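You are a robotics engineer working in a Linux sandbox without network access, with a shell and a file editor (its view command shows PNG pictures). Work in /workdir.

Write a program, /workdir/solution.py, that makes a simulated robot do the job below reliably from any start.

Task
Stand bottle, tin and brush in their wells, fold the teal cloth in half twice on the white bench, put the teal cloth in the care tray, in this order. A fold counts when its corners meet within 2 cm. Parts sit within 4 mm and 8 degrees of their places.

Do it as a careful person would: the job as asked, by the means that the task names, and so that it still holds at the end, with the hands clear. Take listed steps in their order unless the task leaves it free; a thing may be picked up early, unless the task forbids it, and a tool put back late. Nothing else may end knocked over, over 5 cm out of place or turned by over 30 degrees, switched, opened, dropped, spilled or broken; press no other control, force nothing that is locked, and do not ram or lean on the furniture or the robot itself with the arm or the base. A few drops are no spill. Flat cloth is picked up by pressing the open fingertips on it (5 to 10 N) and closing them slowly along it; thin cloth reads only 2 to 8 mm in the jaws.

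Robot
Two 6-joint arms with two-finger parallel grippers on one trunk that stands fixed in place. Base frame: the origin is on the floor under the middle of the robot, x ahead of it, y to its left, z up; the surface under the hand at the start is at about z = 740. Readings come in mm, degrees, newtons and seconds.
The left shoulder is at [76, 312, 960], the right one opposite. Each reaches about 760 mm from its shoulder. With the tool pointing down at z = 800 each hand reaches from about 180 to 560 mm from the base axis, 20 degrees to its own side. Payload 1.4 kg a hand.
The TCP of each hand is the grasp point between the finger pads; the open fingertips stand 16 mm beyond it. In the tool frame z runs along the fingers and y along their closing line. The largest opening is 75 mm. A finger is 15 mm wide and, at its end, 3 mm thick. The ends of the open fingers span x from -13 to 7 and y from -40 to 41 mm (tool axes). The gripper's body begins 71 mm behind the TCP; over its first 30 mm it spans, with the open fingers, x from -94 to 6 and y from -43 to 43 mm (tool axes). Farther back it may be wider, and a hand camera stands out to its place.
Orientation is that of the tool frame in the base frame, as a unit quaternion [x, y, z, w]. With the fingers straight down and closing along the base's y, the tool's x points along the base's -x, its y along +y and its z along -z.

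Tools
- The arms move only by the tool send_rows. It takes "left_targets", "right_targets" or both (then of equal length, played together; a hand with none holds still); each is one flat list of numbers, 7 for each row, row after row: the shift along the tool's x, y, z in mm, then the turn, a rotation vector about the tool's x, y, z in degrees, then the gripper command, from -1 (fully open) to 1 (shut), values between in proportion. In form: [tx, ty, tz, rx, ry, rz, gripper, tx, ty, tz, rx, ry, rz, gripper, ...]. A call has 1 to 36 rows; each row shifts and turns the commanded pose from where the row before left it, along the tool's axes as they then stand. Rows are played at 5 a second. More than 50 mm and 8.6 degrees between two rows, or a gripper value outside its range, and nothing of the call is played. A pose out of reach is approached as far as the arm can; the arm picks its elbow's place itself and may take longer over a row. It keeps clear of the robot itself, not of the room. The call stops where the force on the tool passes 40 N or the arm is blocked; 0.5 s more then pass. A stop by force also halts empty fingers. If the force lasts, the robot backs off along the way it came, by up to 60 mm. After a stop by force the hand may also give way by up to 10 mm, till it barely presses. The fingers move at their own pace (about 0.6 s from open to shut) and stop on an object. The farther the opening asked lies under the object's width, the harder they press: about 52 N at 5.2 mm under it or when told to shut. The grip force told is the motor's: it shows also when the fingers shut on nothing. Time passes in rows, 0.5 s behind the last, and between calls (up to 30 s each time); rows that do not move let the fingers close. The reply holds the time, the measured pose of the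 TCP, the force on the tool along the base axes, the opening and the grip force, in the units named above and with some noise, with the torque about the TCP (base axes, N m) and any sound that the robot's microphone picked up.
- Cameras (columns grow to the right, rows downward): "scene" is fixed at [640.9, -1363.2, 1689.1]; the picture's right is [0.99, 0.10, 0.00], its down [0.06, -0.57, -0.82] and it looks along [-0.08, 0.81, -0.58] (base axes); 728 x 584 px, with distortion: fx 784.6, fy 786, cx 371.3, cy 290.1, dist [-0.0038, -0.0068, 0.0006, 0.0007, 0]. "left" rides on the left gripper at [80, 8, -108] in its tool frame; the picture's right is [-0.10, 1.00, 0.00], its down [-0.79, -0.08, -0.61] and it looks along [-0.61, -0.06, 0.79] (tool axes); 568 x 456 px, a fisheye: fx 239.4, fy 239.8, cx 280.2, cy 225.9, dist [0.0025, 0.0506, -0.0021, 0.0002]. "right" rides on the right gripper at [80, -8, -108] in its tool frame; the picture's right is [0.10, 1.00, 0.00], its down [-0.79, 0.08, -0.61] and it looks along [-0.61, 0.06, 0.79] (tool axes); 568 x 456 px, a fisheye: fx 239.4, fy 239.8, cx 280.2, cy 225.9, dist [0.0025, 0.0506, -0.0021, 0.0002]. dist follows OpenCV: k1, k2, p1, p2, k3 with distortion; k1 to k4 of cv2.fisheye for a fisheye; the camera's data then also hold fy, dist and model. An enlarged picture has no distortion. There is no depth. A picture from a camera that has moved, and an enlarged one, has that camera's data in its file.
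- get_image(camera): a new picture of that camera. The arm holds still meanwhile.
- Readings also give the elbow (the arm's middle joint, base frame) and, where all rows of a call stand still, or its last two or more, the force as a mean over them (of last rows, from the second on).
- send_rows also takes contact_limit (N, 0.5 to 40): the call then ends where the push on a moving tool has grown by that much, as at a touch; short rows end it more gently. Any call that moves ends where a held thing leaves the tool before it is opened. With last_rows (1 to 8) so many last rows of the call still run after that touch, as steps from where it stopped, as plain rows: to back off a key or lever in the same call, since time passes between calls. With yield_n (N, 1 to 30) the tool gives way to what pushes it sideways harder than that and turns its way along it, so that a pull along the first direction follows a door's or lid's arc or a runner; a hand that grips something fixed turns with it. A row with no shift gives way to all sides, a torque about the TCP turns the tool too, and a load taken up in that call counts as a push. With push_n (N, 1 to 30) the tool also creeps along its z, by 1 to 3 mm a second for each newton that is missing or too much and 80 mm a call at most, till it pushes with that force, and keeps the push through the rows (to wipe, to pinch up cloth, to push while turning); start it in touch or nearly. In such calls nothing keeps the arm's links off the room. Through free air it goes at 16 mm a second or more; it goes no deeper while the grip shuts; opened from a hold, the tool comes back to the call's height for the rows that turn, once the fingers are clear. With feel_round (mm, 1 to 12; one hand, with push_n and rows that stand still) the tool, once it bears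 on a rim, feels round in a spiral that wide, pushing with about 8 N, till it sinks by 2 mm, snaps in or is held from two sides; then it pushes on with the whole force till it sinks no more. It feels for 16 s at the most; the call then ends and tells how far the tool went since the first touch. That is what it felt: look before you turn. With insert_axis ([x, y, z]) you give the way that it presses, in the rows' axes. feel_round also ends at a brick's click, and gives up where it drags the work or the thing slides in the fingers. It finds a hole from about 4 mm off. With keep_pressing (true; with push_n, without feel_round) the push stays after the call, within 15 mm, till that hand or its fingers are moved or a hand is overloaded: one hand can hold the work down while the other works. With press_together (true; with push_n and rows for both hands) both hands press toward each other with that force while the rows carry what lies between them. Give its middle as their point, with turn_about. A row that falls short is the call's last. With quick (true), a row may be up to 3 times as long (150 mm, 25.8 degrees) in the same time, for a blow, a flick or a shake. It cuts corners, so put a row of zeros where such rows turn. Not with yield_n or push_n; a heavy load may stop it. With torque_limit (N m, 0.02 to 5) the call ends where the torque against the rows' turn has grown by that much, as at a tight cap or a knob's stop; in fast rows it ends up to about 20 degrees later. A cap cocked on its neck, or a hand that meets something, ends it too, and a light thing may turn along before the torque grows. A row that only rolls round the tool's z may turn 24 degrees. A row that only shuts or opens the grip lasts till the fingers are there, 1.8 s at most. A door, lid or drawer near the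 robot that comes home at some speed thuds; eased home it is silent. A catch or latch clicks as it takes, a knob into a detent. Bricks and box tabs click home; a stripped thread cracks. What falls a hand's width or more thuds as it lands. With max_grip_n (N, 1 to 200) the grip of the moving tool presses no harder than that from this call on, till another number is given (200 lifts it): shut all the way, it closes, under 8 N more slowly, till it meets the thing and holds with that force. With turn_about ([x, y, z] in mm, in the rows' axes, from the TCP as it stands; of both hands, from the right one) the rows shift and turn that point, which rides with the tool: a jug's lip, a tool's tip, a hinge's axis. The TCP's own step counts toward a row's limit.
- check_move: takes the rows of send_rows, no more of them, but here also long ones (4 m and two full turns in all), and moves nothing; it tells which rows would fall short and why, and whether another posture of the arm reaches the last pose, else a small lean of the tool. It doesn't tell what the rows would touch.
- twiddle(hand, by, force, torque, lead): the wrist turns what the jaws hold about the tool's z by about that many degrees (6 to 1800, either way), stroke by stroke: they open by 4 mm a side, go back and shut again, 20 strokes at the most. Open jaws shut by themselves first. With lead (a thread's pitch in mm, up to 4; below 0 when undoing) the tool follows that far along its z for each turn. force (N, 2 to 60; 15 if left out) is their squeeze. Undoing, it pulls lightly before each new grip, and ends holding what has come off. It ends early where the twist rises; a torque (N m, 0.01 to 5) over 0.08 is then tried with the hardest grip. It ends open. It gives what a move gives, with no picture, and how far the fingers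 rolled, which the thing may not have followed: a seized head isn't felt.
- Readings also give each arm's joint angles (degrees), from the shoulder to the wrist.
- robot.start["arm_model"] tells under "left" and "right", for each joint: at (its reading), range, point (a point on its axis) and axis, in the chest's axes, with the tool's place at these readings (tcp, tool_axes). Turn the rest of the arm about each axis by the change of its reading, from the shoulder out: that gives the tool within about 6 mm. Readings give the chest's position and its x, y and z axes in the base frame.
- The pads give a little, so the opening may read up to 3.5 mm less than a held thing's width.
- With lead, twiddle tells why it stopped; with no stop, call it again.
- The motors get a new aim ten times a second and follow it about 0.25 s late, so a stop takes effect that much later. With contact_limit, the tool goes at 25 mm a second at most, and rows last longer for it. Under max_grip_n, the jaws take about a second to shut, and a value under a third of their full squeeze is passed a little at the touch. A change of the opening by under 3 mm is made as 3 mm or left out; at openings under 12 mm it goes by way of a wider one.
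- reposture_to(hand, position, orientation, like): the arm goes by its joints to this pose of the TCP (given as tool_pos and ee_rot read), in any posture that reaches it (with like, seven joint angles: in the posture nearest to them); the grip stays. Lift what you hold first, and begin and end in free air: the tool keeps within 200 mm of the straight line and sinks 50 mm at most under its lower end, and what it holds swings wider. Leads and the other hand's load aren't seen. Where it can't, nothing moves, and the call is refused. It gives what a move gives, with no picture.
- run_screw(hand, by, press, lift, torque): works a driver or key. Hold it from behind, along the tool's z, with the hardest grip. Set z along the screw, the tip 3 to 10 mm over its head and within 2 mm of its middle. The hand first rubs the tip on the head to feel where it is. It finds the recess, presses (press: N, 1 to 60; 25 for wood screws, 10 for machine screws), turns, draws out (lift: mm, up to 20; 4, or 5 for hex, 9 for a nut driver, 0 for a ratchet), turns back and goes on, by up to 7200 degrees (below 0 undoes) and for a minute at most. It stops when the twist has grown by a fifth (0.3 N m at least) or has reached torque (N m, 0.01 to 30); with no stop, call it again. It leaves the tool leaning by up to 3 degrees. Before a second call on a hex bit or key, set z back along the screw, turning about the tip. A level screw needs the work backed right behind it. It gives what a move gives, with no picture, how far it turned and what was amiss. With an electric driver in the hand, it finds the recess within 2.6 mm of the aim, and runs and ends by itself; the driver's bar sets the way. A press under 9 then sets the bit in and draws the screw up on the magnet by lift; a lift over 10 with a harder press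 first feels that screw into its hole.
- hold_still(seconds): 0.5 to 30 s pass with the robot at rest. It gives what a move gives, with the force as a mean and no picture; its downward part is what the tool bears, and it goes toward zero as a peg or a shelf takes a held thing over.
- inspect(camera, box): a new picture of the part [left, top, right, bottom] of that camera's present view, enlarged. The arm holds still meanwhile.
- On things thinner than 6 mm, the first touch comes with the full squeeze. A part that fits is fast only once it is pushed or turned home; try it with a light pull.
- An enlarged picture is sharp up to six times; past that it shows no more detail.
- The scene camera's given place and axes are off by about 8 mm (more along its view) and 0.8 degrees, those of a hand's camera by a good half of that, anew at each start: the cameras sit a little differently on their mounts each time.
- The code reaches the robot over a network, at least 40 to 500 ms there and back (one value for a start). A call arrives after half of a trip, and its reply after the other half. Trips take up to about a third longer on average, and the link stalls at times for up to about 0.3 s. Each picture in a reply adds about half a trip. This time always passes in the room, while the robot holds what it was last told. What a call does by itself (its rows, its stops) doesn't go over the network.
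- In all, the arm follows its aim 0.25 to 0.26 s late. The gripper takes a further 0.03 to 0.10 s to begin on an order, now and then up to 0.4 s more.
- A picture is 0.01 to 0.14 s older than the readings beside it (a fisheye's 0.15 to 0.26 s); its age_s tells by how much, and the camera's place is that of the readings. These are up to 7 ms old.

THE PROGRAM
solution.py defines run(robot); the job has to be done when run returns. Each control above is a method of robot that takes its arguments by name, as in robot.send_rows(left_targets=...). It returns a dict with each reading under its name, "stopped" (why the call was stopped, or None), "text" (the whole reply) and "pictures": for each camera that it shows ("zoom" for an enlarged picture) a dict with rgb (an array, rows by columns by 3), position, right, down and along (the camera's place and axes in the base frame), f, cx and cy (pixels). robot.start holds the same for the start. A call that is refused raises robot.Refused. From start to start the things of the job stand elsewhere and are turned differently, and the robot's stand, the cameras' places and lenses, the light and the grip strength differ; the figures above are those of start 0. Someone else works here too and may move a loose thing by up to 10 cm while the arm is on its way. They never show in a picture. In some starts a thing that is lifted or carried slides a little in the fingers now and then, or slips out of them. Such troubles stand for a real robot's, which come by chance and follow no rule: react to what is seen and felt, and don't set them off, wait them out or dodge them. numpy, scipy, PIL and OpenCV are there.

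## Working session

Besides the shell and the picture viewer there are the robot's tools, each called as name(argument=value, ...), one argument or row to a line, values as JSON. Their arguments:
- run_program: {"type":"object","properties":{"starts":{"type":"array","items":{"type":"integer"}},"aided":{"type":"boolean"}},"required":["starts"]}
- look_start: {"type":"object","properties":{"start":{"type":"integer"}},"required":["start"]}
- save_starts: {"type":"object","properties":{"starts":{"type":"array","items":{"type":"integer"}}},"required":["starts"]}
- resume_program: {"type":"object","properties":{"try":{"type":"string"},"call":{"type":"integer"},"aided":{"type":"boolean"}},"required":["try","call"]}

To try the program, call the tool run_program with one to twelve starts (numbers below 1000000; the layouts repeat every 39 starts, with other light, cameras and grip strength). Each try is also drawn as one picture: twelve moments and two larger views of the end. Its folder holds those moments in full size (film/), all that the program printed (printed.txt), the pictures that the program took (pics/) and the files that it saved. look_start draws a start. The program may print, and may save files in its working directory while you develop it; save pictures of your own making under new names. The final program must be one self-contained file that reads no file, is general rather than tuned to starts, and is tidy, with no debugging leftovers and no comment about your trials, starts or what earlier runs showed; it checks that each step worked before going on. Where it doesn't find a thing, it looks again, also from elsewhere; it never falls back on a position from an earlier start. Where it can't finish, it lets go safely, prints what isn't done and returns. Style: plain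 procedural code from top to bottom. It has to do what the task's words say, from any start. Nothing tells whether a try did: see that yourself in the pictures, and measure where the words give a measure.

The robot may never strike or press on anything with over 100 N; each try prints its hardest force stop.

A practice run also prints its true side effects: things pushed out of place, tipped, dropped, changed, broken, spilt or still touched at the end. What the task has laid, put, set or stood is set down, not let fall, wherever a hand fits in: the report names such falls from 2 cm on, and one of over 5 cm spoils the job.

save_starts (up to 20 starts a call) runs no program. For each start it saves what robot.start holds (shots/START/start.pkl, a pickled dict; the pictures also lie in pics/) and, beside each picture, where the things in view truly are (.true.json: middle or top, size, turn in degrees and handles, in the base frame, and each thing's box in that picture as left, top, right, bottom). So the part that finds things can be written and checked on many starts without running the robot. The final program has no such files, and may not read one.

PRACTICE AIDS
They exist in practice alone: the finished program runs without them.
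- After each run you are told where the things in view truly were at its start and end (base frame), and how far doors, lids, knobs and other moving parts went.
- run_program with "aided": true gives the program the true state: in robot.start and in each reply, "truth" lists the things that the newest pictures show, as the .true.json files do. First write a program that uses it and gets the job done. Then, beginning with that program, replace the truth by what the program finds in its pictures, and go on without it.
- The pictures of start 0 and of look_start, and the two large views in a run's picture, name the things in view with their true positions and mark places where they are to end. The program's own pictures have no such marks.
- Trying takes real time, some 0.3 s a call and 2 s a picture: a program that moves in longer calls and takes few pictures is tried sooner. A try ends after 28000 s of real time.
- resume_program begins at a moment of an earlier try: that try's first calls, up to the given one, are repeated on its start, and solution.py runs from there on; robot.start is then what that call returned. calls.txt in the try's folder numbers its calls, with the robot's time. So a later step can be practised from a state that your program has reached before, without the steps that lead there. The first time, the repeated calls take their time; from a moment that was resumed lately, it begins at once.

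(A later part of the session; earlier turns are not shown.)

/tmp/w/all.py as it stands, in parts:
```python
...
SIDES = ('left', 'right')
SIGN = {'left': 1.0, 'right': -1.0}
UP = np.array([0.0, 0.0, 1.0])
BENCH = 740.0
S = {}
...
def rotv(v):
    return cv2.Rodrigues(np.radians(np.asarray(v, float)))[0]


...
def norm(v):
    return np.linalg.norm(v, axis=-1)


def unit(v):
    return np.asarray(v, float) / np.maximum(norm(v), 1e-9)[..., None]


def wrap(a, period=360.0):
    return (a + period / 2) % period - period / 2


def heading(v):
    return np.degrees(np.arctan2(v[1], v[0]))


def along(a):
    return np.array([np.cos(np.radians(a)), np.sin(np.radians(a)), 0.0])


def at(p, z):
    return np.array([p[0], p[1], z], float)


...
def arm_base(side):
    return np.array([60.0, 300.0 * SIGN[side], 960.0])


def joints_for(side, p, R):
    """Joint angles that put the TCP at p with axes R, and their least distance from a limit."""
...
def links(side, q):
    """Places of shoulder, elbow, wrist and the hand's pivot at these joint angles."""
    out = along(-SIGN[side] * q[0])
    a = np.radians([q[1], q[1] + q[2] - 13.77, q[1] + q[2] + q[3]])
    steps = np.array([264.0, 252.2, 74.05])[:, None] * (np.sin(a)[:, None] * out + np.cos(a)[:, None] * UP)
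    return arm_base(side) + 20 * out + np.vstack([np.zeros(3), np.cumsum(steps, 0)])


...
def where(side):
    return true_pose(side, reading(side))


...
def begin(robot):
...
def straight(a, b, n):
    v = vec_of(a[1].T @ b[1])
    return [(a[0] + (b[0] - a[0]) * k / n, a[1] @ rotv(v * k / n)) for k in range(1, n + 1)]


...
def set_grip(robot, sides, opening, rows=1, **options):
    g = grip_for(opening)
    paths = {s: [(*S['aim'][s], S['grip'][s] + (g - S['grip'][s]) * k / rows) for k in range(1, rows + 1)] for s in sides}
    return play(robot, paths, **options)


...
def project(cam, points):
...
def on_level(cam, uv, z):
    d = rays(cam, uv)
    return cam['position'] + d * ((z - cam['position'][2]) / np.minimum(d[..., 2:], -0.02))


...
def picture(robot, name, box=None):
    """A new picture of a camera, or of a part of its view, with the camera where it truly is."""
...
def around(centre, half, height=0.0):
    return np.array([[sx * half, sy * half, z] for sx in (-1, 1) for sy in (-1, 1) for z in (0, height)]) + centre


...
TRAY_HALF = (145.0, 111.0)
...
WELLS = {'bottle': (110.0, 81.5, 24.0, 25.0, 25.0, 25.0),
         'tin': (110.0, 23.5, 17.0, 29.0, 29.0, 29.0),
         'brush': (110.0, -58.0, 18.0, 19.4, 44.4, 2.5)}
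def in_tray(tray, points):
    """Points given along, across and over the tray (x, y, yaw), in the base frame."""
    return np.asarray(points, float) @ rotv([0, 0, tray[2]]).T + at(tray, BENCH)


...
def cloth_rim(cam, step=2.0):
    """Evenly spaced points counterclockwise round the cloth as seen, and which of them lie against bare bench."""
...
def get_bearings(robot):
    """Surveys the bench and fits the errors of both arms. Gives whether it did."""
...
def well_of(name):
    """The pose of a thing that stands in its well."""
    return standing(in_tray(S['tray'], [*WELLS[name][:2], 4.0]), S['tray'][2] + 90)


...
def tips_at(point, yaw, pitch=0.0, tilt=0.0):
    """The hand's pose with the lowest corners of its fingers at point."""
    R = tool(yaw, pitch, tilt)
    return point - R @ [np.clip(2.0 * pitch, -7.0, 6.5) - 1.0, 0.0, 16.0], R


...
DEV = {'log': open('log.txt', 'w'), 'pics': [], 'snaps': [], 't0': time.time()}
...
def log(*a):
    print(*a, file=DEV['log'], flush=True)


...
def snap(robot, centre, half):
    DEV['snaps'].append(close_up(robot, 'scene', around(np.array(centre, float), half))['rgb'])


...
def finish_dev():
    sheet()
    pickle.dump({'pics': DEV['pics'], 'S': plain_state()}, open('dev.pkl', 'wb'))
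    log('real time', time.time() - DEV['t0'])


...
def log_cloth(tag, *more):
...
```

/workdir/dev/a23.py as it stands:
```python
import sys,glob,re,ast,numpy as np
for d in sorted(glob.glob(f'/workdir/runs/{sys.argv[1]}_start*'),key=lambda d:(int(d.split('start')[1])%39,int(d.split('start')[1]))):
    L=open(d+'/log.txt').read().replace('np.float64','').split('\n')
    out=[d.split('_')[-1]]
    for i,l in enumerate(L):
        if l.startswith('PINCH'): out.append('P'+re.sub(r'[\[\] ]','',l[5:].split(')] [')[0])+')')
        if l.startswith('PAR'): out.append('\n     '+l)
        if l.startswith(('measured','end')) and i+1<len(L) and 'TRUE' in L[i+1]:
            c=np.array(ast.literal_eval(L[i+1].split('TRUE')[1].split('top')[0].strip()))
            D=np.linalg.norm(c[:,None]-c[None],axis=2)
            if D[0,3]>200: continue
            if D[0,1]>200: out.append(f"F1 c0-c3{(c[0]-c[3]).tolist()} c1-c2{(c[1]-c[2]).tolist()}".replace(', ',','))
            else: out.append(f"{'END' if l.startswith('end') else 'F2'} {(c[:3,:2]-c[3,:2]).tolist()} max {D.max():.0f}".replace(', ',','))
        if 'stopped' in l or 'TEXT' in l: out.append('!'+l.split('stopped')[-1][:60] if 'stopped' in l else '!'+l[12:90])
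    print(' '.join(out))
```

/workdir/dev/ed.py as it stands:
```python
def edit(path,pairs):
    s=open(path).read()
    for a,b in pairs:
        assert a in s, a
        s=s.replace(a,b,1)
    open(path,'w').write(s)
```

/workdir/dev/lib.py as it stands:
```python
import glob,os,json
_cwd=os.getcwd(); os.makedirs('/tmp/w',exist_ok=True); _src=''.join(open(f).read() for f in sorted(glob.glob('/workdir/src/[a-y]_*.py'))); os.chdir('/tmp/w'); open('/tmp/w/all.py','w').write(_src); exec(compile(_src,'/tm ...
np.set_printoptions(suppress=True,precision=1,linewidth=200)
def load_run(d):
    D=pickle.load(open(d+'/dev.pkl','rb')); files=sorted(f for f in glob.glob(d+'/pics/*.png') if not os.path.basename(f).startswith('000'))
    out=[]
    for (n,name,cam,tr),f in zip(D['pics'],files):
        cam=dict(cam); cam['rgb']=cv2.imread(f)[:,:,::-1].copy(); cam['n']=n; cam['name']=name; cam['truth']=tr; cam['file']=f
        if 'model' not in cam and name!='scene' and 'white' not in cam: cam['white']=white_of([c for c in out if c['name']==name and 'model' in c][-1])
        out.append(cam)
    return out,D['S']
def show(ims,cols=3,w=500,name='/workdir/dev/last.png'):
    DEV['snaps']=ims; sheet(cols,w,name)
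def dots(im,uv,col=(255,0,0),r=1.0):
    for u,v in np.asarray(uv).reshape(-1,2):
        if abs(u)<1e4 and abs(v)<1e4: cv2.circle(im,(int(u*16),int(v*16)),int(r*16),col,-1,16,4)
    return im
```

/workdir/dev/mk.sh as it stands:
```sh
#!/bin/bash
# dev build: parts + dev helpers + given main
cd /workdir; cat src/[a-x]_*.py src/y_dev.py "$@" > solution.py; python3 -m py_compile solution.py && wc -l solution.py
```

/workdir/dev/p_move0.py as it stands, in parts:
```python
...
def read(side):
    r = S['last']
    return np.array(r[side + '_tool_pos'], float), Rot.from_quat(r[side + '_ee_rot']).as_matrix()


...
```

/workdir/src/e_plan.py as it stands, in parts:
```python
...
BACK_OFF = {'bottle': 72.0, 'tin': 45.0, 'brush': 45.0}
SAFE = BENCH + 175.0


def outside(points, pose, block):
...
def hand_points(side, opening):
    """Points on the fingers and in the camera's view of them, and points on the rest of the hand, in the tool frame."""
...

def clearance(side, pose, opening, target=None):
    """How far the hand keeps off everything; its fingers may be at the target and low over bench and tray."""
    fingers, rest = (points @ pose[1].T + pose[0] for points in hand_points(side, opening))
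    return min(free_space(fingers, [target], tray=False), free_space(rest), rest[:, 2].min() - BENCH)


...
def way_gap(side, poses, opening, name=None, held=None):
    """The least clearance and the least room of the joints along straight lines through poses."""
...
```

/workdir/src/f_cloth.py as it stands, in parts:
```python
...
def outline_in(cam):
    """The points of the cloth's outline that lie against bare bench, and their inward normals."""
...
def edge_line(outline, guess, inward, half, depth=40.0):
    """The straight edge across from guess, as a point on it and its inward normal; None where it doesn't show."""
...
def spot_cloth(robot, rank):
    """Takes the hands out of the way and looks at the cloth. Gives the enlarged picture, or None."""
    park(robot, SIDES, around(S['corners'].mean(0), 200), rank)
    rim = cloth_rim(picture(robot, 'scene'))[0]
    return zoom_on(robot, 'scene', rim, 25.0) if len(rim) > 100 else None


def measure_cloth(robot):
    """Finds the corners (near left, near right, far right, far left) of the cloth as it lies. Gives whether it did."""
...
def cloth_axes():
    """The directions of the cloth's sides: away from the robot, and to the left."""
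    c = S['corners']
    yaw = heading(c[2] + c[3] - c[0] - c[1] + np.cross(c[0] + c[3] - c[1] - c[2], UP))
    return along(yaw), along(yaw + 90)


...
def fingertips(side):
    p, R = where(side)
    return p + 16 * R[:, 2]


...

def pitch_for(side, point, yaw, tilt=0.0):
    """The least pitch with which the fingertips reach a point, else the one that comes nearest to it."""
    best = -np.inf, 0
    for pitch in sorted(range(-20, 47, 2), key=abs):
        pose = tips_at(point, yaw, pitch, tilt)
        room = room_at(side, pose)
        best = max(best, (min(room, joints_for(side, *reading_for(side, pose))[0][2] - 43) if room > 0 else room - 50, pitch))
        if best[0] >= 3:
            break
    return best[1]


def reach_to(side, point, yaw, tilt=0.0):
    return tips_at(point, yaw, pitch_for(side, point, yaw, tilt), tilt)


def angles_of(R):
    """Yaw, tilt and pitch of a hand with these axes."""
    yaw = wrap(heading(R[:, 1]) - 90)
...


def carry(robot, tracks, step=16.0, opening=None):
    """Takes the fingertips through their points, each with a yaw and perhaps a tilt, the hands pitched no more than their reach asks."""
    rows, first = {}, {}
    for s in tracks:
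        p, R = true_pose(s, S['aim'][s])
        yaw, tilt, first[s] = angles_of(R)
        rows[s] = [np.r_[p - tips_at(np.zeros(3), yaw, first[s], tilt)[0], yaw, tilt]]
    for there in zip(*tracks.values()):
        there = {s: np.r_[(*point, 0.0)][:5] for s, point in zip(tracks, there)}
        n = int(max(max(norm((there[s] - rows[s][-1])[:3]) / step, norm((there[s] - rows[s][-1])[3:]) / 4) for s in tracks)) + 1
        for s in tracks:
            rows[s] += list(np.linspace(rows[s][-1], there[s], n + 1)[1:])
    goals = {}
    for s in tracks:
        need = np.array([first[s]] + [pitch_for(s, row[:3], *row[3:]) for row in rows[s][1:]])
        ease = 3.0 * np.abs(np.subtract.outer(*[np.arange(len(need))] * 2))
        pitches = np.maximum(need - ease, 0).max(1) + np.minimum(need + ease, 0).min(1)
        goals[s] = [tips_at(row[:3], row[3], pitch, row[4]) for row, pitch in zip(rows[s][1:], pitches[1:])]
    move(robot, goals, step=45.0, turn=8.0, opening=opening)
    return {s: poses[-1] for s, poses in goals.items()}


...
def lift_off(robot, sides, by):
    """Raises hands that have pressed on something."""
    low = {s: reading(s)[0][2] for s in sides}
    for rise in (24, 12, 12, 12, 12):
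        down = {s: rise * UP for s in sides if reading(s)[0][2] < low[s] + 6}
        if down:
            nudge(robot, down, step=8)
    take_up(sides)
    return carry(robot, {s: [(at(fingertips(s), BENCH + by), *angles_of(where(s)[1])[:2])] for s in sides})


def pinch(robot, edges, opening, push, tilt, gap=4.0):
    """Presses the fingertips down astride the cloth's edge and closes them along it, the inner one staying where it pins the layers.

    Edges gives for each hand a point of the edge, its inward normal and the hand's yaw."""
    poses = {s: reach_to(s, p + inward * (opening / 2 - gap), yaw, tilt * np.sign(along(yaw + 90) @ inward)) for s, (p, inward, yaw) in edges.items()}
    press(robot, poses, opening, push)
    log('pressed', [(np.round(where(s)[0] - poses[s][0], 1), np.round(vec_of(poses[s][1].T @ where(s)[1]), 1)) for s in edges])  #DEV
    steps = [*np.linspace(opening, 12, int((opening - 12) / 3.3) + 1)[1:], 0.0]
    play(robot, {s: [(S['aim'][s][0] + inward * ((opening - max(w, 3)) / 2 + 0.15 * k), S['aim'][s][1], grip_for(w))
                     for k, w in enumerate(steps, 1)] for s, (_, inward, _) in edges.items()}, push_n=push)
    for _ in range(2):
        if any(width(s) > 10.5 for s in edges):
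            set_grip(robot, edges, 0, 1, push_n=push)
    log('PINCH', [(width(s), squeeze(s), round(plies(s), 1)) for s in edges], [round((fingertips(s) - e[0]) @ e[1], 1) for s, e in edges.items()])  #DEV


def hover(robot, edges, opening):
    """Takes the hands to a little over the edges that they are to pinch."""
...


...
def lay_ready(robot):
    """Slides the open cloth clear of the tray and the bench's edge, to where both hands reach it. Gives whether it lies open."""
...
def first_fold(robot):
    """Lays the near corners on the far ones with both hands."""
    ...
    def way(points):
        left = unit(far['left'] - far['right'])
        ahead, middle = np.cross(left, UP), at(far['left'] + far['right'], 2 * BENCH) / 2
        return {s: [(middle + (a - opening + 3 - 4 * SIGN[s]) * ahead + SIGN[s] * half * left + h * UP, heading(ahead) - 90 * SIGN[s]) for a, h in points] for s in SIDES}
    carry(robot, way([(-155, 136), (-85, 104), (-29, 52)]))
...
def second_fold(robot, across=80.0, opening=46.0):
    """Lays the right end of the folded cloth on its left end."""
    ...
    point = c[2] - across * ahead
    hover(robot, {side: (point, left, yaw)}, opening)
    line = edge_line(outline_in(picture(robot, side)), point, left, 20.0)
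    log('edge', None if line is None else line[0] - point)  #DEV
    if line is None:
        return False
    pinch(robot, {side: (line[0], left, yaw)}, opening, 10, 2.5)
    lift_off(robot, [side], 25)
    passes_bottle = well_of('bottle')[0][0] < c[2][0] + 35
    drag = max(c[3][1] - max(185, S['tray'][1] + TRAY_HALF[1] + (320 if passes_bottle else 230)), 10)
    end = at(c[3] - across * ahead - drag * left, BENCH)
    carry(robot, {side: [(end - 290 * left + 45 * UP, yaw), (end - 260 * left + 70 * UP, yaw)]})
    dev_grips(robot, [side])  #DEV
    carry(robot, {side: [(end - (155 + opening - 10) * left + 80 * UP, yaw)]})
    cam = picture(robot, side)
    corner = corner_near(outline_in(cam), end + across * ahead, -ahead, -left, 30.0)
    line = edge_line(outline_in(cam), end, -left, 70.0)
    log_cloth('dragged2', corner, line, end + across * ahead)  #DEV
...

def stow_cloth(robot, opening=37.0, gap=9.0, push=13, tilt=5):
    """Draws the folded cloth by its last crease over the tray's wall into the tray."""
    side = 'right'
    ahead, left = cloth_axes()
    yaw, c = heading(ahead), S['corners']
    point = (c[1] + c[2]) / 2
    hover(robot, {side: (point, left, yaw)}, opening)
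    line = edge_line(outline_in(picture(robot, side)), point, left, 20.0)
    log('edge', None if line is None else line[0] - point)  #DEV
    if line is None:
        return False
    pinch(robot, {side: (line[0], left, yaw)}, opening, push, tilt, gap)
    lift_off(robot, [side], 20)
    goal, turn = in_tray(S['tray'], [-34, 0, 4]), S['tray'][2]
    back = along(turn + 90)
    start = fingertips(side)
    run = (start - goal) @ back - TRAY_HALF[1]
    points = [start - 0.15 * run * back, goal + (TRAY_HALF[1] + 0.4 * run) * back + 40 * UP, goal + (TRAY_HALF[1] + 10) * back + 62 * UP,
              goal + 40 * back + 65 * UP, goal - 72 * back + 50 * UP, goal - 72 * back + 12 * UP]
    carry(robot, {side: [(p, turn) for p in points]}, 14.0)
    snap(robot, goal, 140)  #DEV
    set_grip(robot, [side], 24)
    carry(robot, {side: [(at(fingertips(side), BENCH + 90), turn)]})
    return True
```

```bash
cd /workdir; cat > /tmp/e1.py <<'EOF'
import sys; sys.path.insert(0,'/workdir/dev')
from ed import edit
edit('/workdir/src/e_plan.py',[("""def clearance(side, pose, opening, target=None):
    \"\"\"How far the hand keeps off everything; its fingers may be at the target and low over bench and tray.\"\"\"
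    fingers, rest = (points @ pose[1].T + pose[0] for points in hand_points(side, opening))
""","""def wrist_points(side, pose):
    \"\"\"Points on the motor that stands out ahead of the hand's pivot.\"\"\"
    wrist, pivot = links(side, joints_for(side, *pose)[0])[2:]
    down, across = unit(pivot - wrist), along(heading(pivot - arm_base(side)) + 90)
    return pivot + WRIST_MOTOR @ [np.cross(down, across), across, down]


def clearance(side, pose, opening, target=None):
    \"\"\"How far the hand keeps off everything; its fingers may be at the target and low over bench and tray.\"\"\"
    fingers, rest = (points @ pose[1].T + pose[0] for points in hand_points(side, opening))
    rest = np.r_[rest, wrist_points(side, pose)]
"""),("SAFE = BENCH + 175.0\n","SAFE = BENCH + 175.0\nWRIST_MOTOR = np.array([[ahead, across, down] for ahead in (42, 67, 92) for across in (-29, 0, 29) for down in (29, 0)], float)\n")])
EOF
python3 /tmp/e1.py
cat > /tmp/t1.py <<'EOF'
exec(open('/workdir/dev/lib.py').read())
S['errors']={s:np.zeros(16) for s in SIDES}
for e in (150,200,250,300,350):
  for yb in (-65,35,135):
    S['tray']=np.array([e+195,yb-310,0.]); S['things']={n:well_of(n) for n in WELLS}
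    goal=in_tray(S['tray'],[-34,0,4]); back=along(90)
    wx=max(470,e+178); 
    passes=well_of('bottle')[0][0]<wx+5+35
    left=max(185,S['tray'][1]+111+(320 if passes else 230))
    start=np.array([wx-80,left-175,BENCH])
    run=(start-goal)@back-111
    lean=55
    pts=[(start,8.5),(start - 20 * back + 14 * UP, lean), (goal + (TRAY_HALF[1] + 0.4 * run) * back + 40 * UP, lean), (goal + (TRAY_HALF[1] + 10) * back + 55 * UP, lean),
              (goal + 40 * back + 55 * UP, lean), (goal - 20 * back + 50 * UP, lean), (goal - 58 * back + 40 * UP, lean), (goal - 58 * back + 14 * UP, 30)]
    out=[]
    for pitch in (-10,0,10,20,30):
        poses=[tips_at(p,0,pitch,t) for p,t in pts]
        g,r=way_gap('right',poses,8)
        out.append(f'{pitch}: {g:3.0f} {r:3.0f}')
    print(e,yb,'run %3.0f dx %3.0f'%(run,goal[0]-start[0]),' | '.join(out))
EOF
python3 /tmp/t1.py; python3 -c "
import pickle
L=pickle.load(open('/workdir/dev/layouts.pkl','rb')); print(type(L), L[9] if not isinstance(L,dict) else L[9])" | cut -c1-600
```

```text
150 -65 run 274 dx -79 -10: -10  -6 | 0:  -2   2 | 10:  22  10 | 20:  20  16 | 30:  16   0
150 35 run 174 dx -79 -10:  -7  12 | 0:  -1  22 | 10:   5  31 | 20:  17  16 | 30:  16   0
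150 135 run 145 dx -79 -10:  -9  22 | 0: -12  33 | 10: -12  31 | 20:  -4  16 | 30:  11   1
200 -65 run 274 dx -29 -10: -10 -16 | 0:  -2  -5 | 10:  22   6 | 20:  20  19 | 30:  16  22
200 35 run 174 dx -29 -10:  -8   6 | 0:   9  17 | 10:  20  31 | 20:  19  31 | 30:  16  22
200 135 run 145 dx -29 -10:  -7  22 | 0:   2  33 | 10:  13  32 | 20:  13  31 | 30:  12  22
250 -65 run 274 dx  21 -10:  -9 -32 | 0:  -2 -19 | 10:  22  -0 | 20:  20  17 | 30:  16  28
250 35 run 174 dx  21 -10:  -5  -4 | 0:  19  11 | 10:  20  28 | 20:  19  31 | 30:  16  28
250 135 run  74 dx  21 -10: -11  16 | 0:  -1  33 | 10:  -2  32 | 20:  -4  32 | 30:  -8  28
300 -65 run 274 dx  63 -10:  -8 -61 | 0:  -2 -40 | 10:  22 -17 | 20:  20  13 | 30:  16  28
300 35 run 174 dx  63 -10:  -6 -25 | 0:  18   1 | 10:  21  22 | 20:  19  31 | 30:  16  29
300 135 run  74 dx  63 -10: -11   4 | 0:  -1  27 | 10:  -2  32 | 20:  -4  32 | 30:  -8  29
350 -65 run 274 dx  63 -10:  -8 -98 | 0:  -1 -75 | 10:  22 -49 | 20:  20 -15 | 30:  16  28
350 35 run 174 dx  63 -10:  -5 -57 | 0:  17 -30 | 10:  21  11 | 20:  19  31 | 30:  16  30
350 135 run  74 dx  63 -10: -11 -29 | 0:  -1  14 | 10:  -2  32 | 20:  -4  33 | 30:  -8  35
<class 'dict'> {'polish bottle': {'name': 'polish bottle', 'centre': [583.0, 402.0, 797.0], 'size': [40.0, 40.0, 114.0], 'yaw': 16.0, 'tilt': 0, 'foot_top_z': [740.0, 854.0], 'box': [240, 284, 263, 331]}, 'wax tin': {'name': 'wax tin', 'centre': [348.0, 379.0, 756.0], 'size': [48.0, 48.0, 32.0], 'yaw': -12.0, 'tilt': 0, 'foot_top_z': [740.0, 772.0], 'box': [221, 202, 230, 229]}, 'upholstery brush': {'name': 'upholstery brush', 'centre': [430.0, 552.0, 758.0], 'size': [80.0, 31.0, 36.0], 'yaw': 23.0, 'tilt': 0, 'foot_top_z': [740.0, 776.0], 'box': [297, 223, 329, 266]}, 'teal cloth': {'name': '
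```

```bash
cd /workdir; cp src/f_cloth.py dev/f_cloth_v3.py; cat > /tmp/e2.py <<'EOF'
import sys; sys.path.insert(0,'/workdir/dev')
from ed import edit
P='/workdir/src/f_cloth.py'
s=open(P).read()
s=s[:s.index('def stow_cloth')]+'''def stow_way(start):
    """The fingertips' points and tilts from start over the tray's wall; they swing past its middle line so that the cloth trails straight."""
    aside, run = (start - in_tray(S['tray'], [-34, TRAY_HALF[1], 0])) @ rotv([0, 0, S['tray'][2]])[:, :2]
    wall = TRAY_HALF[1]
    way = [(0.85, wall + run - 20, 14, 55), (0, wall + 0.4 * run, 44, 55), (-0.2, wall + 10, 59, 55), (-0.1, 40, 59, 55),
           (0, -20, 54, 55), (0, -52, 44, 55), (0, -52, 18, 30)]
    return [(in_tray(S['tray'], [-34 + share * aside, across, height]), tilt) for share, across, height, tilt in way]


def stow_cloth(robot, opening=37.0):
    """Draws the folded cloth by its last crease over the tray's wall into the tray."""
    side = 'right'
    ahead, left = cloth_axes()
    yaw, turn, c = heading(ahead), S['tray'][2], S['corners']
    point = (c[1] + c[2]) / 2

    def merit(pitch):
        gap, room = way_gap(side, [tips_at(p, turn, pitch, tilt) for p, tilt in [(point + 14 * left, 8.5)] + stow_way(point + 14 * left)], 8)
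        return min(gap - 12, room - 4, 0) - 0.01 * pitch
    pitch = max(range(0, 33, 4), key=merit)
    log('STOW pitch', pitch, merit(pitch), point)  #DEV
    hover(robot, {side: (point, left, yaw)}, opening)
    line = edge_line(outline_in(picture(robot, side)), point, left, 20.0)
    log('edge', None if line is None else line[0] - point)  #DEV
    if line is None:
        return False
    pinch(robot, {side: (line[0], left, yaw)}, opening, 13, 8.5, 9.0, pitch)
    lift_off(robot, [side], 8)
    carry(robot, {side: [(p, turn, tilt, pitch) for p, tilt in stow_way(fingertips(side))]}, 14.0)
    snap(robot, at(S['tray'], BENCH), 160)  #DEV
    set_grip(robot, [side], 24)
    carry(robot, {side: [(at(fingertips(side), BENCH + 90) - 20 * along(turn + 90), turn, 0, pitch)]})
    return True
'''
open(P,'w').write(s)
edit(P,[('''def pitch_for(side, point, yaw, tilt=0.0):
    """The least pitch with which the fingertips reach a point, else the one that comes nearest to it."""
    best = -np.inf, 0
    for pitch in sorted(range(-20, 47, 2), key=abs):''','''def pitch_for(side, point, yaw, tilt=0.0, wish=0.0):
    """The pitch nearest to wish with which the fingertips reach a point, else the one that comes nearest to it."""
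    best = -np.inf, 0
    for pitch in sorted(range(-20, 47, 2), key=lambda a: abs(a - wish)):'''),
('''def reach_to(side, point, yaw, tilt=0.0):
    return tips_at(point, yaw, pitch_for(side, point, yaw, tilt), tilt)''','''def reach_to(side, point, yaw, tilt=0.0, wish=0.0):
    return tips_at(point, yaw, pitch_for(side, point, yaw, tilt, wish), tilt)'''),
('each with a yaw and perhaps a tilt, the hands pitched no more than their reach asks','each with a yaw and perhaps a tilt and a pitch, which gives way to what their reach asks'),
('''        yaw, tilt, first[s] = angles_of(R)
        rows[s] = [np.r_[p - tips_at(np.zeros(3), yaw, first[s], tilt)[0], yaw, tilt]]''','''        yaw, tilt, pitch = angles_of(R)
        rows[s] = [np.r_[p - tips_at(np.zeros(3), yaw, pitch, tilt)[0], yaw, tilt, pitch]]'''),
('rows, first = {}, {}','rows = {}'),
('np.r_[(*point, 0.0)][:5]','np.r_[(*point, 0.0, 0.0)][:6]'),
('norm((there[s] - rows[s][-1])[3:]) / 4','norm((there[s] - rows[s][-1])[3:5]) / 4'),
('[first[s]] + [pitch_for','[rows[s][0][5]] + [pitch_for'),
('*angles_of(where(s)[1])[:2])]','*angles_of(where(s)[1]))]'),
('push, tilt, gap=4.0):','push, tilt, gap=4.0, pitch=0.0):'),
('tilt * np.sign(along(yaw + 90) @ inward)) for','tilt * np.sign(along(yaw + 90) @ inward), pitch) for'),
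('''    passes_bottle = well_of('bottle')[0][0] < c[2][0] + 35
''',''),
("(320 if passes_bottle else 230)","320"),
("(a - opening + 3 - 4 * SIGN[s])","(a - opening - 10 * SIGN[s])"),
])
EOF
python3 /tmp/e2.py
cat > dev/m14.py <<'EOF'


def run(robot):
    try:
        begin(robot)
        assert get_bearings(robot)
        log_cloth('surveyed')
        S['things'] = {n: well_of(n) for n in WELLS}
        ok = lay_ready(robot) and first_fold(robot) and measure_cloth(robot)
        ok = ok and second_fold(robot) and measure_cloth(robot) and stow_cloth(robot)
        set_grip(robot, SIDES, 75)
        S['corners'] = around(at(S['tray'], BENCH), 80)[::2]
        cam = spot_cloth(robot, 0); log_cloth('end', cam)
        rim = (on_level(cam, project(cam, cloth_rim(cam)[0]), BENCH + 12) - in_tray(S['tray'], [-34, 0, 0])) @ rotv([0, 0, S['tray'][2]])
        log('INTRAY', rim.min(0)[:2], rim.max(0)[:2], round(wrap(cv2.minAreaRect(rim[:, :2].astype(np.float32))[2], 90)))
    finally:
        finish_dev()
EOF
sed -i "s/if l.startswith('PAR')/if l.startswith(('INTRAY','STOW')): out.append(l.replace('STOW pitch','p').split('[')[0][:5] if l[0]=='S' else l)\n        if l.startswith('PAR')/" dev/a23.py
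dev/mk.sh dev/m14.py
```

```text
2161 solution.py
```

run_program(
  starts=[9,48,87,22,61,100,31,70,109,35,74,113],
  aided=true,
)

```text
start 9: the program ran to its end; ended at 173 s after 111 calls; force stops 0; side effects: none; picture: runs/031_start9/film.png
truly, at the start (base frame, mm): polish bottle middle [583.0, 402.0, 797.0], turned 16.0 degrees; wax tin middle [348.0, 379.0, 756.0], turned -12.0 degrees; upholstery brush middle [430.0, 552.0, 758.0], turned 23.0 degrees; teal cloth middle [472.0, 139.0, 741.0], its own corners [[297.0, 318.0, 741.0], [297.0, -25.0, 741.0], [638.0, -33.0, 741.0], [639.0, 311.0, 741.0]], 100% lying open; white bench top [595.0, 135.0, 740.0], turned -90.0 degrees; care tray top [411.0, -175.0, 744.0], turned -90.0 degrees; care tray middle [445.0, -175.0, 752.0], turned -90.0 degrees
truly, at the end (base frame, mm): polish bottle middle [583.0, 402.0, 797.0], turned 16.0 degrees; wax tin middle [348.0, 379.0, 756.0], turned -12.0 degrees; upholstery brush middle [430.0, 552.0, 758.0], turned 23.0 degrees; teal cloth middle [408.0, 183.0, 746.0], its own corners [[475.0, 282.0, 742.0], [480.0, 286.0, 742.0], [548.0, 122.0, 743.0], [457.0, 289.0, 741.0]], 35% lying open; white bench top [595.0, 135.0, 740.0], turned -90.0 degrees; care tray top [411.0, -175.0, 744.0], turned -90.0 degrees; care tray middle [445.0, -175.0, 752.0], turned -90.0 degrees

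start 48: the program ran to its end; ended at 175 s after 128 calls; force stops 0; side effects: none; picture: runs/031_start48/film.png
truly, at the start (base frame, mm): polish bottle middle [583.0, 402.0, 797.0], turned 16.0 degrees; wax tin middle [348.0, 379.0, 756.0], turned -12.0 degrees; upholstery brush middle [430.0, 552.0, 758.0], turned 23.0 degrees; teal cloth middle [472.0, 139.0, 741.0], its own corners [[297.0, 318.0, 741.0], [297.0, -25.0, 741.0], [638.0, -33.0, 741.0], [639.0, 311.0, 741.0]], 100% lying open; white bench top [595.0, 135.0, 740.0], turned -90.0 degrees; care tray top [411.0, -175.0, 744.0], turned -90.0 degrees; care tray middle [445.0, -175.0, 752.0], turned -90.0 degrees
truly, at the end (base frame, mm): polish bottle middle [583.0, 402.0, 797.0], turned 16.0 degrees; wax tin middle [348.0, 379.0, 756.0], turned -12.0 degrees; upholstery brush middle [430.0, 552.0, 758.0], turned 23.0 degrees; teal cloth middle [395.0, -163.0, 751.0], its own corners [[458.0, -68.0, 758.0], [467.0, -73.0, 753.0], [461.0, -82.0, 757.0], [445.0, -68.0, 753.0]], 25% lying open; white bench top [595.0, 135.0, 740.0], turned -90.0 degrees; care tray top [411.0, -175.0, 744.0], turned -90.0 degrees; care tray middle [445.0, -175.0, 752.0], turned -90.0 degrees

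start 87: the program ran to its end; ended at 232 s after 129 calls; force stops 0; side effects: none; picture: runs/031_start87/film.png
truly, at the start (base frame, mm): polish bottle middle [583.0, 402.0, 797.0], turned 16.0 degrees; wax tin middle [348.0, 379.0, 756.0], turned -12.0 degrees; upholstery brush middle [430.0, 552.0, 758.0], turned 23.0 degrees; teal cloth middle [472.0, 139.0, 741.0], its own corners [[297.0, 318.0, 741.0], [297.0, -25.0, 741.0], [638.0, -33.0, 741.0], [639.0, 311.0, 741.0]], 100% lying open; white bench top [595.0, 135.0, 740.0], turned -90.0 degrees; care tray top [411.0, -175.0, 744.0], turned -90.0 degrees; care tray middle [445.0, -175.0, 752.0], turned -90.0 degrees
truly, at the end (base frame, mm): polish bottle middle [583.0, 402.0, 797.0], turned 16.0 degrees; wax tin middle [348.0, 379.0, 756.0], turned -12.0 degrees; upholstery brush middle [430.0, 552.0, 758.0], turned 23.0 degrees; teal cloth middle [388.0, -178.0, 750.0], its own corners [[455.0, -82.0, 746.0], [456.0, -84.0, 749.0], [459.0, -97.0, 752.0], [444.0, -83.0, 745.0]], 26% lying open; white bench top [595.0, 135.0, 740.0], turned -90.0 degrees; care tray top [411.0, -175.0, 744.0], turned -90.0 degrees; care tray middle [445.0, -175.0, 752.0], turned -90.0 degrees

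start 22: the program ran to its end; ended at 257 s after 144 calls; force stops 0; side effects: none; picture: runs/031_start22/film.png
truly, at the start (base frame, mm): polish bottle middle [565.0, 404.0, 797.0], turned 11.0 degrees; wax tin middle [473.0, 426.0, 756.0], turned -64.0 degrees; upholstery brush middle [325.0, 354.0, 758.0], turned -99.0 degrees; teal cloth middle [490.0, 110.0, 741.0], its own corners [[335.0, 307.0, 741.0], [298.0, -35.0, 741.0], [636.0, -79.0, 741.0], [674.0, 262.0, 741.0]], 100% lying open; white bench top [545.0, 85.0, 740.0], turned -90.0 degrees; care tray top [361.0, -225.0, 744.0], turned -90.0 degrees; care tray middle [395.0, -225.0, 752.0], turned -90.0 degrees
truly, at the end (base frame, mm): polish bottle middle [565.0, 404.0, 797.0], turned 11.0 degrees; wax tin middle [473.0, 426.0, 756.0], turned -64.0 degrees; upholstery brush middle [312.0, 361.0, 755.0], turned -111.0 degrees; teal cloth middle [378.0, -210.0, 749.0], its own corners [[464.0, -132.0, 746.0], [466.0, -131.0, 747.0], [468.0, -165.0, 766.0], [453.0, -131.0, 745.0]], 28% lying open; white bench top [545.0, 85.0, 740.0], turned -90.0 degrees; care tray top [361.0, -225.0, 744.0], turned -90.0 degrees; care tray middle [395.0, -225.0, 752.0], turned -90.0 degrees

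start 61: the program ran to its end; ended at 229 s after 130 calls; force stops 0; side effects: none; picture: runs/031_start61/film.png
truly, at the start (base frame, mm): polish bottle middle [565.0, 404.0, 797.0], turned 11.0 degrees; wax tin middle [473.0, 426.0, 756.0], turned -64.0 degrees; upholstery brush middle [325.0, 354.0, 758.0], turned -99.0 degrees; teal cloth middle [490.0, 110.0, 741.0], its own corners [[335.0, 307.0, 741.0], [298.0, -35.0, 741.0], [636.0, -79.0, 741.0], [674.0, 262.0, 741.0]], 100% lying open; white bench top [545.0, 85.0, 740.0], turned -90.0 degrees; care tray top [361.0, -225.0, 744.0], turned -90.0 degrees; care tray middle [395.0, -225.0, 752.0], turned -90.0 degrees
truly, at the end (base frame, mm): polish bottle middle [565.0, 404.0, 797.0], turned 11.0 degrees; wax tin middle [473.0, 426.0, 756.0], turned -64.0 degrees; upholstery brush middle [325.0, 354.0, 758.0], turned -99.0 degrees; teal cloth middle [337.0, -219.0, 751.0], its own corners [[393.0, -118.0, 757.0], [388.0, -118.0, 762.0], [397.0, -130.0, 754.0], [380.0, -118.0, 750.0]], 25% lying open; white bench top [545.0, 85.0, 740.0], turned -90.0 degrees; care tray top [361.0, -225.0, 744.0], turned -90.0 degrees; care tray middle [395.0, -225.0, 752.0], turned -90.0 degrees

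start 100: the program ran to its end; ended at 201 s after 129 calls; force stops 0; side effects: none; picture: runs/031_start100/film.png
truly, at the start (base frame, mm): polish bottle middle [565.0, 404.0, 797.0], turned 11.0 degrees; wax tin middle [473.0, 426.0, 756.0], turned -64.0 degrees; upholstery brush middle [325.0, 354.0, 758.0], turned -99.0 degrees; teal cloth middle [490.0, 110.0, 741.0], its own corners [[335.0, 307.0, 741.0], [298.0, -35.0, 741.0], [636.0, -79.0, 741.0], [674.0, 262.0, 741.0]], 100% lying open; white bench top [545.0, 85.0, 740.0], turned -90.0 degrees; care tray top [361.0, -225.0, 744.0], turned -90.0 degrees; care tray middle [395.0, -225.0, 752.0], turned -90.0 degrees
truly, at the end (base frame, mm): polish bottle middle [565.0, 404.0, 797.0], turned 11.0 degrees; wax tin middle [473.0, 426.0, 756.0], turned -64.0 degrees; upholstery brush middle [325.0, 354.0, 758.0], turned -99.0 degrees; teal cloth middle [362.0, -220.0, 750.0], its own corners [[438.0, -136.0, 747.0], [447.0, -141.0, 746.0], [450.0, -151.0, 752.0], [431.0, -133.0, 745.0]], 27% lying open; white bench top [545.0, 85.0, 740.0], turned -90.0 degrees; care tray top [361.0, -225.0, 744.0], turned -90.0 degrees; care tray middle [395.0, -225.0, 752.0], turned -90.0 degrees

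start 31: the program ran to its end; ended at 242 s after 143 calls; force stops 0; side effects: none; picture: runs/031_start31/film.png
truly, at the start (base frame, mm): polish bottle middle [504.0, 446.0, 797.0], turned -155.0 degrees; wax tin middle [378.0, 519.0, 756.0], turned 102.0 degrees; upholstery brush middle [320.0, 422.0, 758.0], turned -87.0 degrees; teal cloth middle [465.0, 178.0, 741.0], its own corners [[260.0, 322.0, 741.0], [323.0, -16.0, 741.0], [660.0, 40.0, 741.0], [597.0, 378.0, 741.0]], 100% lying open; white bench top [545.0, 135.0, 740.0], turned -90.0 degrees; care tray top [361.0, -175.0, 744.0], turned -90.0 degrees; care tray middle [395.0, -175.0, 752.0], turned -90.0 degrees
truly, at the end (base frame, mm): polish bottle middle [504.0, 446.0, 797.0], turned -155.0 degrees; wax tin middle [378.0, 519.0, 756.0], turned 102.0 degrees; upholstery brush middle [320.0, 422.0, 758.0], turned -87.0 degrees; teal cloth middle [348.0, -167.0, 749.0], its own corners [[413.0, -70.0, 746.0], [421.0, -77.0, 745.0], [438.0, -103.0, 748.0], [404.0, -70.0, 745.0]], 27% lying open; white bench top [545.0, 135.0, 740.0], turned -90.0 degrees; care tray top [361.0, -175.0, 744.0], turned -90.0 degrees; care tray middle [395.0, -175.0, 752.0], turned -90.0 degrees

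start 70: the program ran to its end; ended at 211 s after 139 calls; force stops 0; side effects: none; picture: runs/031_start70/film.png
truly, at the start (base frame, mm): polish bottle middle [504.0, 446.0, 797.0], turned -155.0 degrees; wax tin middle [379.0, 519.0, 756.0], turned 102.0 degrees; upholstery brush middle [320.0, 422.0, 758.0], turned -87.0 degrees; teal cloth middle [465.0, 178.0, 741.0], its own corners [[260.0, 321.0, 741.0], [323.0, -16.0, 741.0], [660.0, 40.0, 741.0], [597.0, 377.0, 741.0]], 100% lying open; white bench top [545.0, 135.0, 740.0], turned -90.0 degrees; care tray top [361.0, -175.0, 744.0], turned -90.0 degrees; care tray middle [395.0, -175.0, 752.0], turned -90.0 degrees
truly, at the end (base frame, mm): polish bottle middle [504.0, 446.0, 797.0], turned -155.0 degrees; wax tin middle [379.0, 519.0, 756.0], turned 102.0 degrees; upholstery brush middle [320.0, 422.0, 758.0], turned -87.0 degrees; teal cloth middle [341.0, -168.0, 750.0], its own corners [[405.0, -69.0, 747.0], [407.0, -72.0, 748.0], [421.0, -95.0, 751.0], [397.0, -70.0, 745.0]], 26% lying open; white bench top [545.0, 135.0, 740.0], turned -90.0 degrees; care tray top [361.0, -175.0, 744.0], turned -90.0 degrees; care tray middle [395.0, -175.0, 752.0], turned -90.0 degrees

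start 109: the program ran to its end; ended at 229 s after 142 calls; force stops 0; side effects: none; picture: runs/031_start109/film.png
truly, at the start (base frame, mm): polish bottle middle [504.0, 446.0, 797.0], turned -155.0 degrees; wax tin middle [379.0, 519.0, 756.0], turned 102.0 degrees; upholstery brush middle [320.0, 422.0, 758.0], turned -87.0 degrees; teal cloth middle [465.0, 178.0, 741.0], its own corners [[260.0, 321.0, 741.0], [323.0, -16.0, 741.0], [660.0, 40.0, 741.0], [597.0, 377.0, 741.0]], 100% lying open; white bench top [545.0, 135.0, 740.0], turned -90.0 degrees; care tray top [361.0, -175.0, 744.0], turned -90.0 degrees; care tray middle [395.0, -175.0, 752.0], turned -90.0 degrees
truly, at the end (base frame, mm): polish bottle middle [504.0, 446.0, 797.0], turned -155.0 degrees; wax tin middle [379.0, 519.0, 756.0], turned 102.0 degrees; upholstery brush middle [320.0, 422.0, 758.0], turned -87.0 degrees; teal cloth middle [344.0, -169.0, 749.0], its own corners [[409.0, -70.0, 747.0], [415.0, -76.0, 746.0], [427.0, -102.0, 750.0], [395.0, -69.0, 745.0]], 27% lying open; white bench top [545.0, 135.0, 740.0], turned -90.0 degrees; care tray top [361.0, -175.0, 744.0], turned -90.0 degrees; care tray middle [395.0, -175.0, 752.0], turned -90.0 degrees

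start 35: the program ran to its end; ended at 182 s after 143 calls; force stops 0; side effects: none; picture: runs/031_start35/film.png
truly, at the start (base frame, mm): polish bottle middle [411.0, 470.0, 797.0], turned -111.0 degrees; wax tin middle [302.0, 489.0, 756.0], turned 40.0 degrees; upholstery brush middle [300.0, 381.0, 758.0], turned 31.0 degrees; teal cloth middle [395.0, 98.0, 741.0], its own corners [[220.0, 277.0, 741.0], [220.0, -66.0, 741.0], [561.0, -74.0, 741.0], [562.0, 270.0, 741.0]], 100% lying open; white bench top [495.0, 85.0, 740.0], turned -90.0 degrees; care tray top [311.0, -225.0, 744.0], turned -90.0 degrees; care tray middle [345.0, -225.0, 752.0], turned -90.0 degrees
truly, at the end (base frame, mm): polish bottle middle [411.0, 470.0, 797.0], turned -111.0 degrees; wax tin middle [302.0, 489.0, 756.0], turned 40.0 degrees; upholstery brush middle [300.0, 381.0, 758.0], turned 31.0 degrees; teal cloth middle [297.0, -222.0, 750.0], its own corners [[371.0, -126.0, 746.0], [372.0, -136.0, 749.0], [364.0, -141.0, 757.0], [356.0, -126.0, 745.0]], 26% lying open; white bench top [495.0, 85.0, 740.0], turned -90.0 degrees; care tray top [311.0, -225.0, 744.0], turned -90.0 degrees; care tray middle [345.0, -225.0, 752.0], turned -90.0 degrees

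start 74: the program ran to its end; ended at 87 s after 73 calls; force stops 0; side effects: none; picture: runs/031_start74/film.png
truly, at the start (base frame, mm): polish bottle middle [411.0, 470.0, 797.0], turned -111.0 degrees; wax tin middle [302.0, 489.0, 756.0], turned 40.0 degrees; upholstery brush middle [300.0, 381.0, 758.0], turned 31.0 degrees; teal cloth middle [395.0, 98.0, 741.0], its own corners [[220.0, 277.0, 741.0], [220.0, -66.0, 741.0], [561.0, -74.0, 741.0], [562.0, 270.0, 741.0]], 100% lying open; white bench top [495.0, 85.0, 740.0], turned -90.0 degrees; care tray top [311.0, -225.0, 744.0], turned -90.0 degrees; care tray middle [345.0, -225.0, 752.0], turned -90.0 degrees
truly, at the end (base frame, mm): polish bottle middle [411.0, 470.0, 797.0], turned -111.0 degrees; wax tin middle [302.0, 489.0, 756.0], turned 40.0 degrees; upholstery brush middle [300.0, 381.0, 758.0], turned 31.0 degrees; teal cloth middle [320.0, 120.0, 743.0], its own corners [[219.0, 295.0, 746.0], [204.0, -41.0, 741.0], [475.0, -50.0, 741.0], [472.0, 293.0, 741.0]], 82% lying open; white bench top [495.0, 85.0, 740.0], turned -90.0 degrees; care tray top [311.0, -225.0, 744.0], turned -90.0 degrees; care tray middle [345.0, -225.0, 752.0], turned -90.0 degrees

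start 113: the program ran to its end; ended at 101 s after 77 calls; force stops 0; side effects: none; picture: runs/031_start113/film.png
truly, at the start (base frame, mm): polish bottle middle [411.0, 470.0, 797.0], turned -111.0 degrees; wax tin middle [302.0, 489.0, 756.0], turned 40.0 degrees; upholstery brush middle [300.0, 381.0, 758.0], turned 31.0 degrees; teal cloth middle [395.0, 98.0, 741.0], its own corners [[220.0, 277.0, 741.0], [220.0, -66.0, 741.0], [561.0, -74.0, 741.0], [562.0, 270.0, 741.0]], 100% lying open; white bench top [495.0, 85.0, 740.0], turned -90.0 degrees; care tray top [311.0, -225.0, 744.0], turned -90.0 degrees; care tray middle [345.0, -225.0, 752.0], turned -90.0 degrees
truly, at the end (base frame, mm): polish bottle middle [411.0, 470.0, 797.0], turned -111.0 degrees; wax tin middle [302.0, 489.0, 756.0], turned 40.0 degrees; upholstery brush middle [300.0, 381.0, 758.0], turned 31.0 degrees; teal cloth middle [310.0, 129.0, 743.0], its own corners [[200.0, 304.0, 745.0], [192.0, -31.0, 741.0], [467.0, -41.0, 741.0], [461.0, 303.0, 741.0]], 85% lying open; white bench top [495.0, 85.0, 740.0], turned -90.0 degrees; care tray top [311.0, -225.0, 744.0], turned -90.0 degrees; care tray middle [345.0, -225.0, 752.0], turned -90.0 degrees
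```

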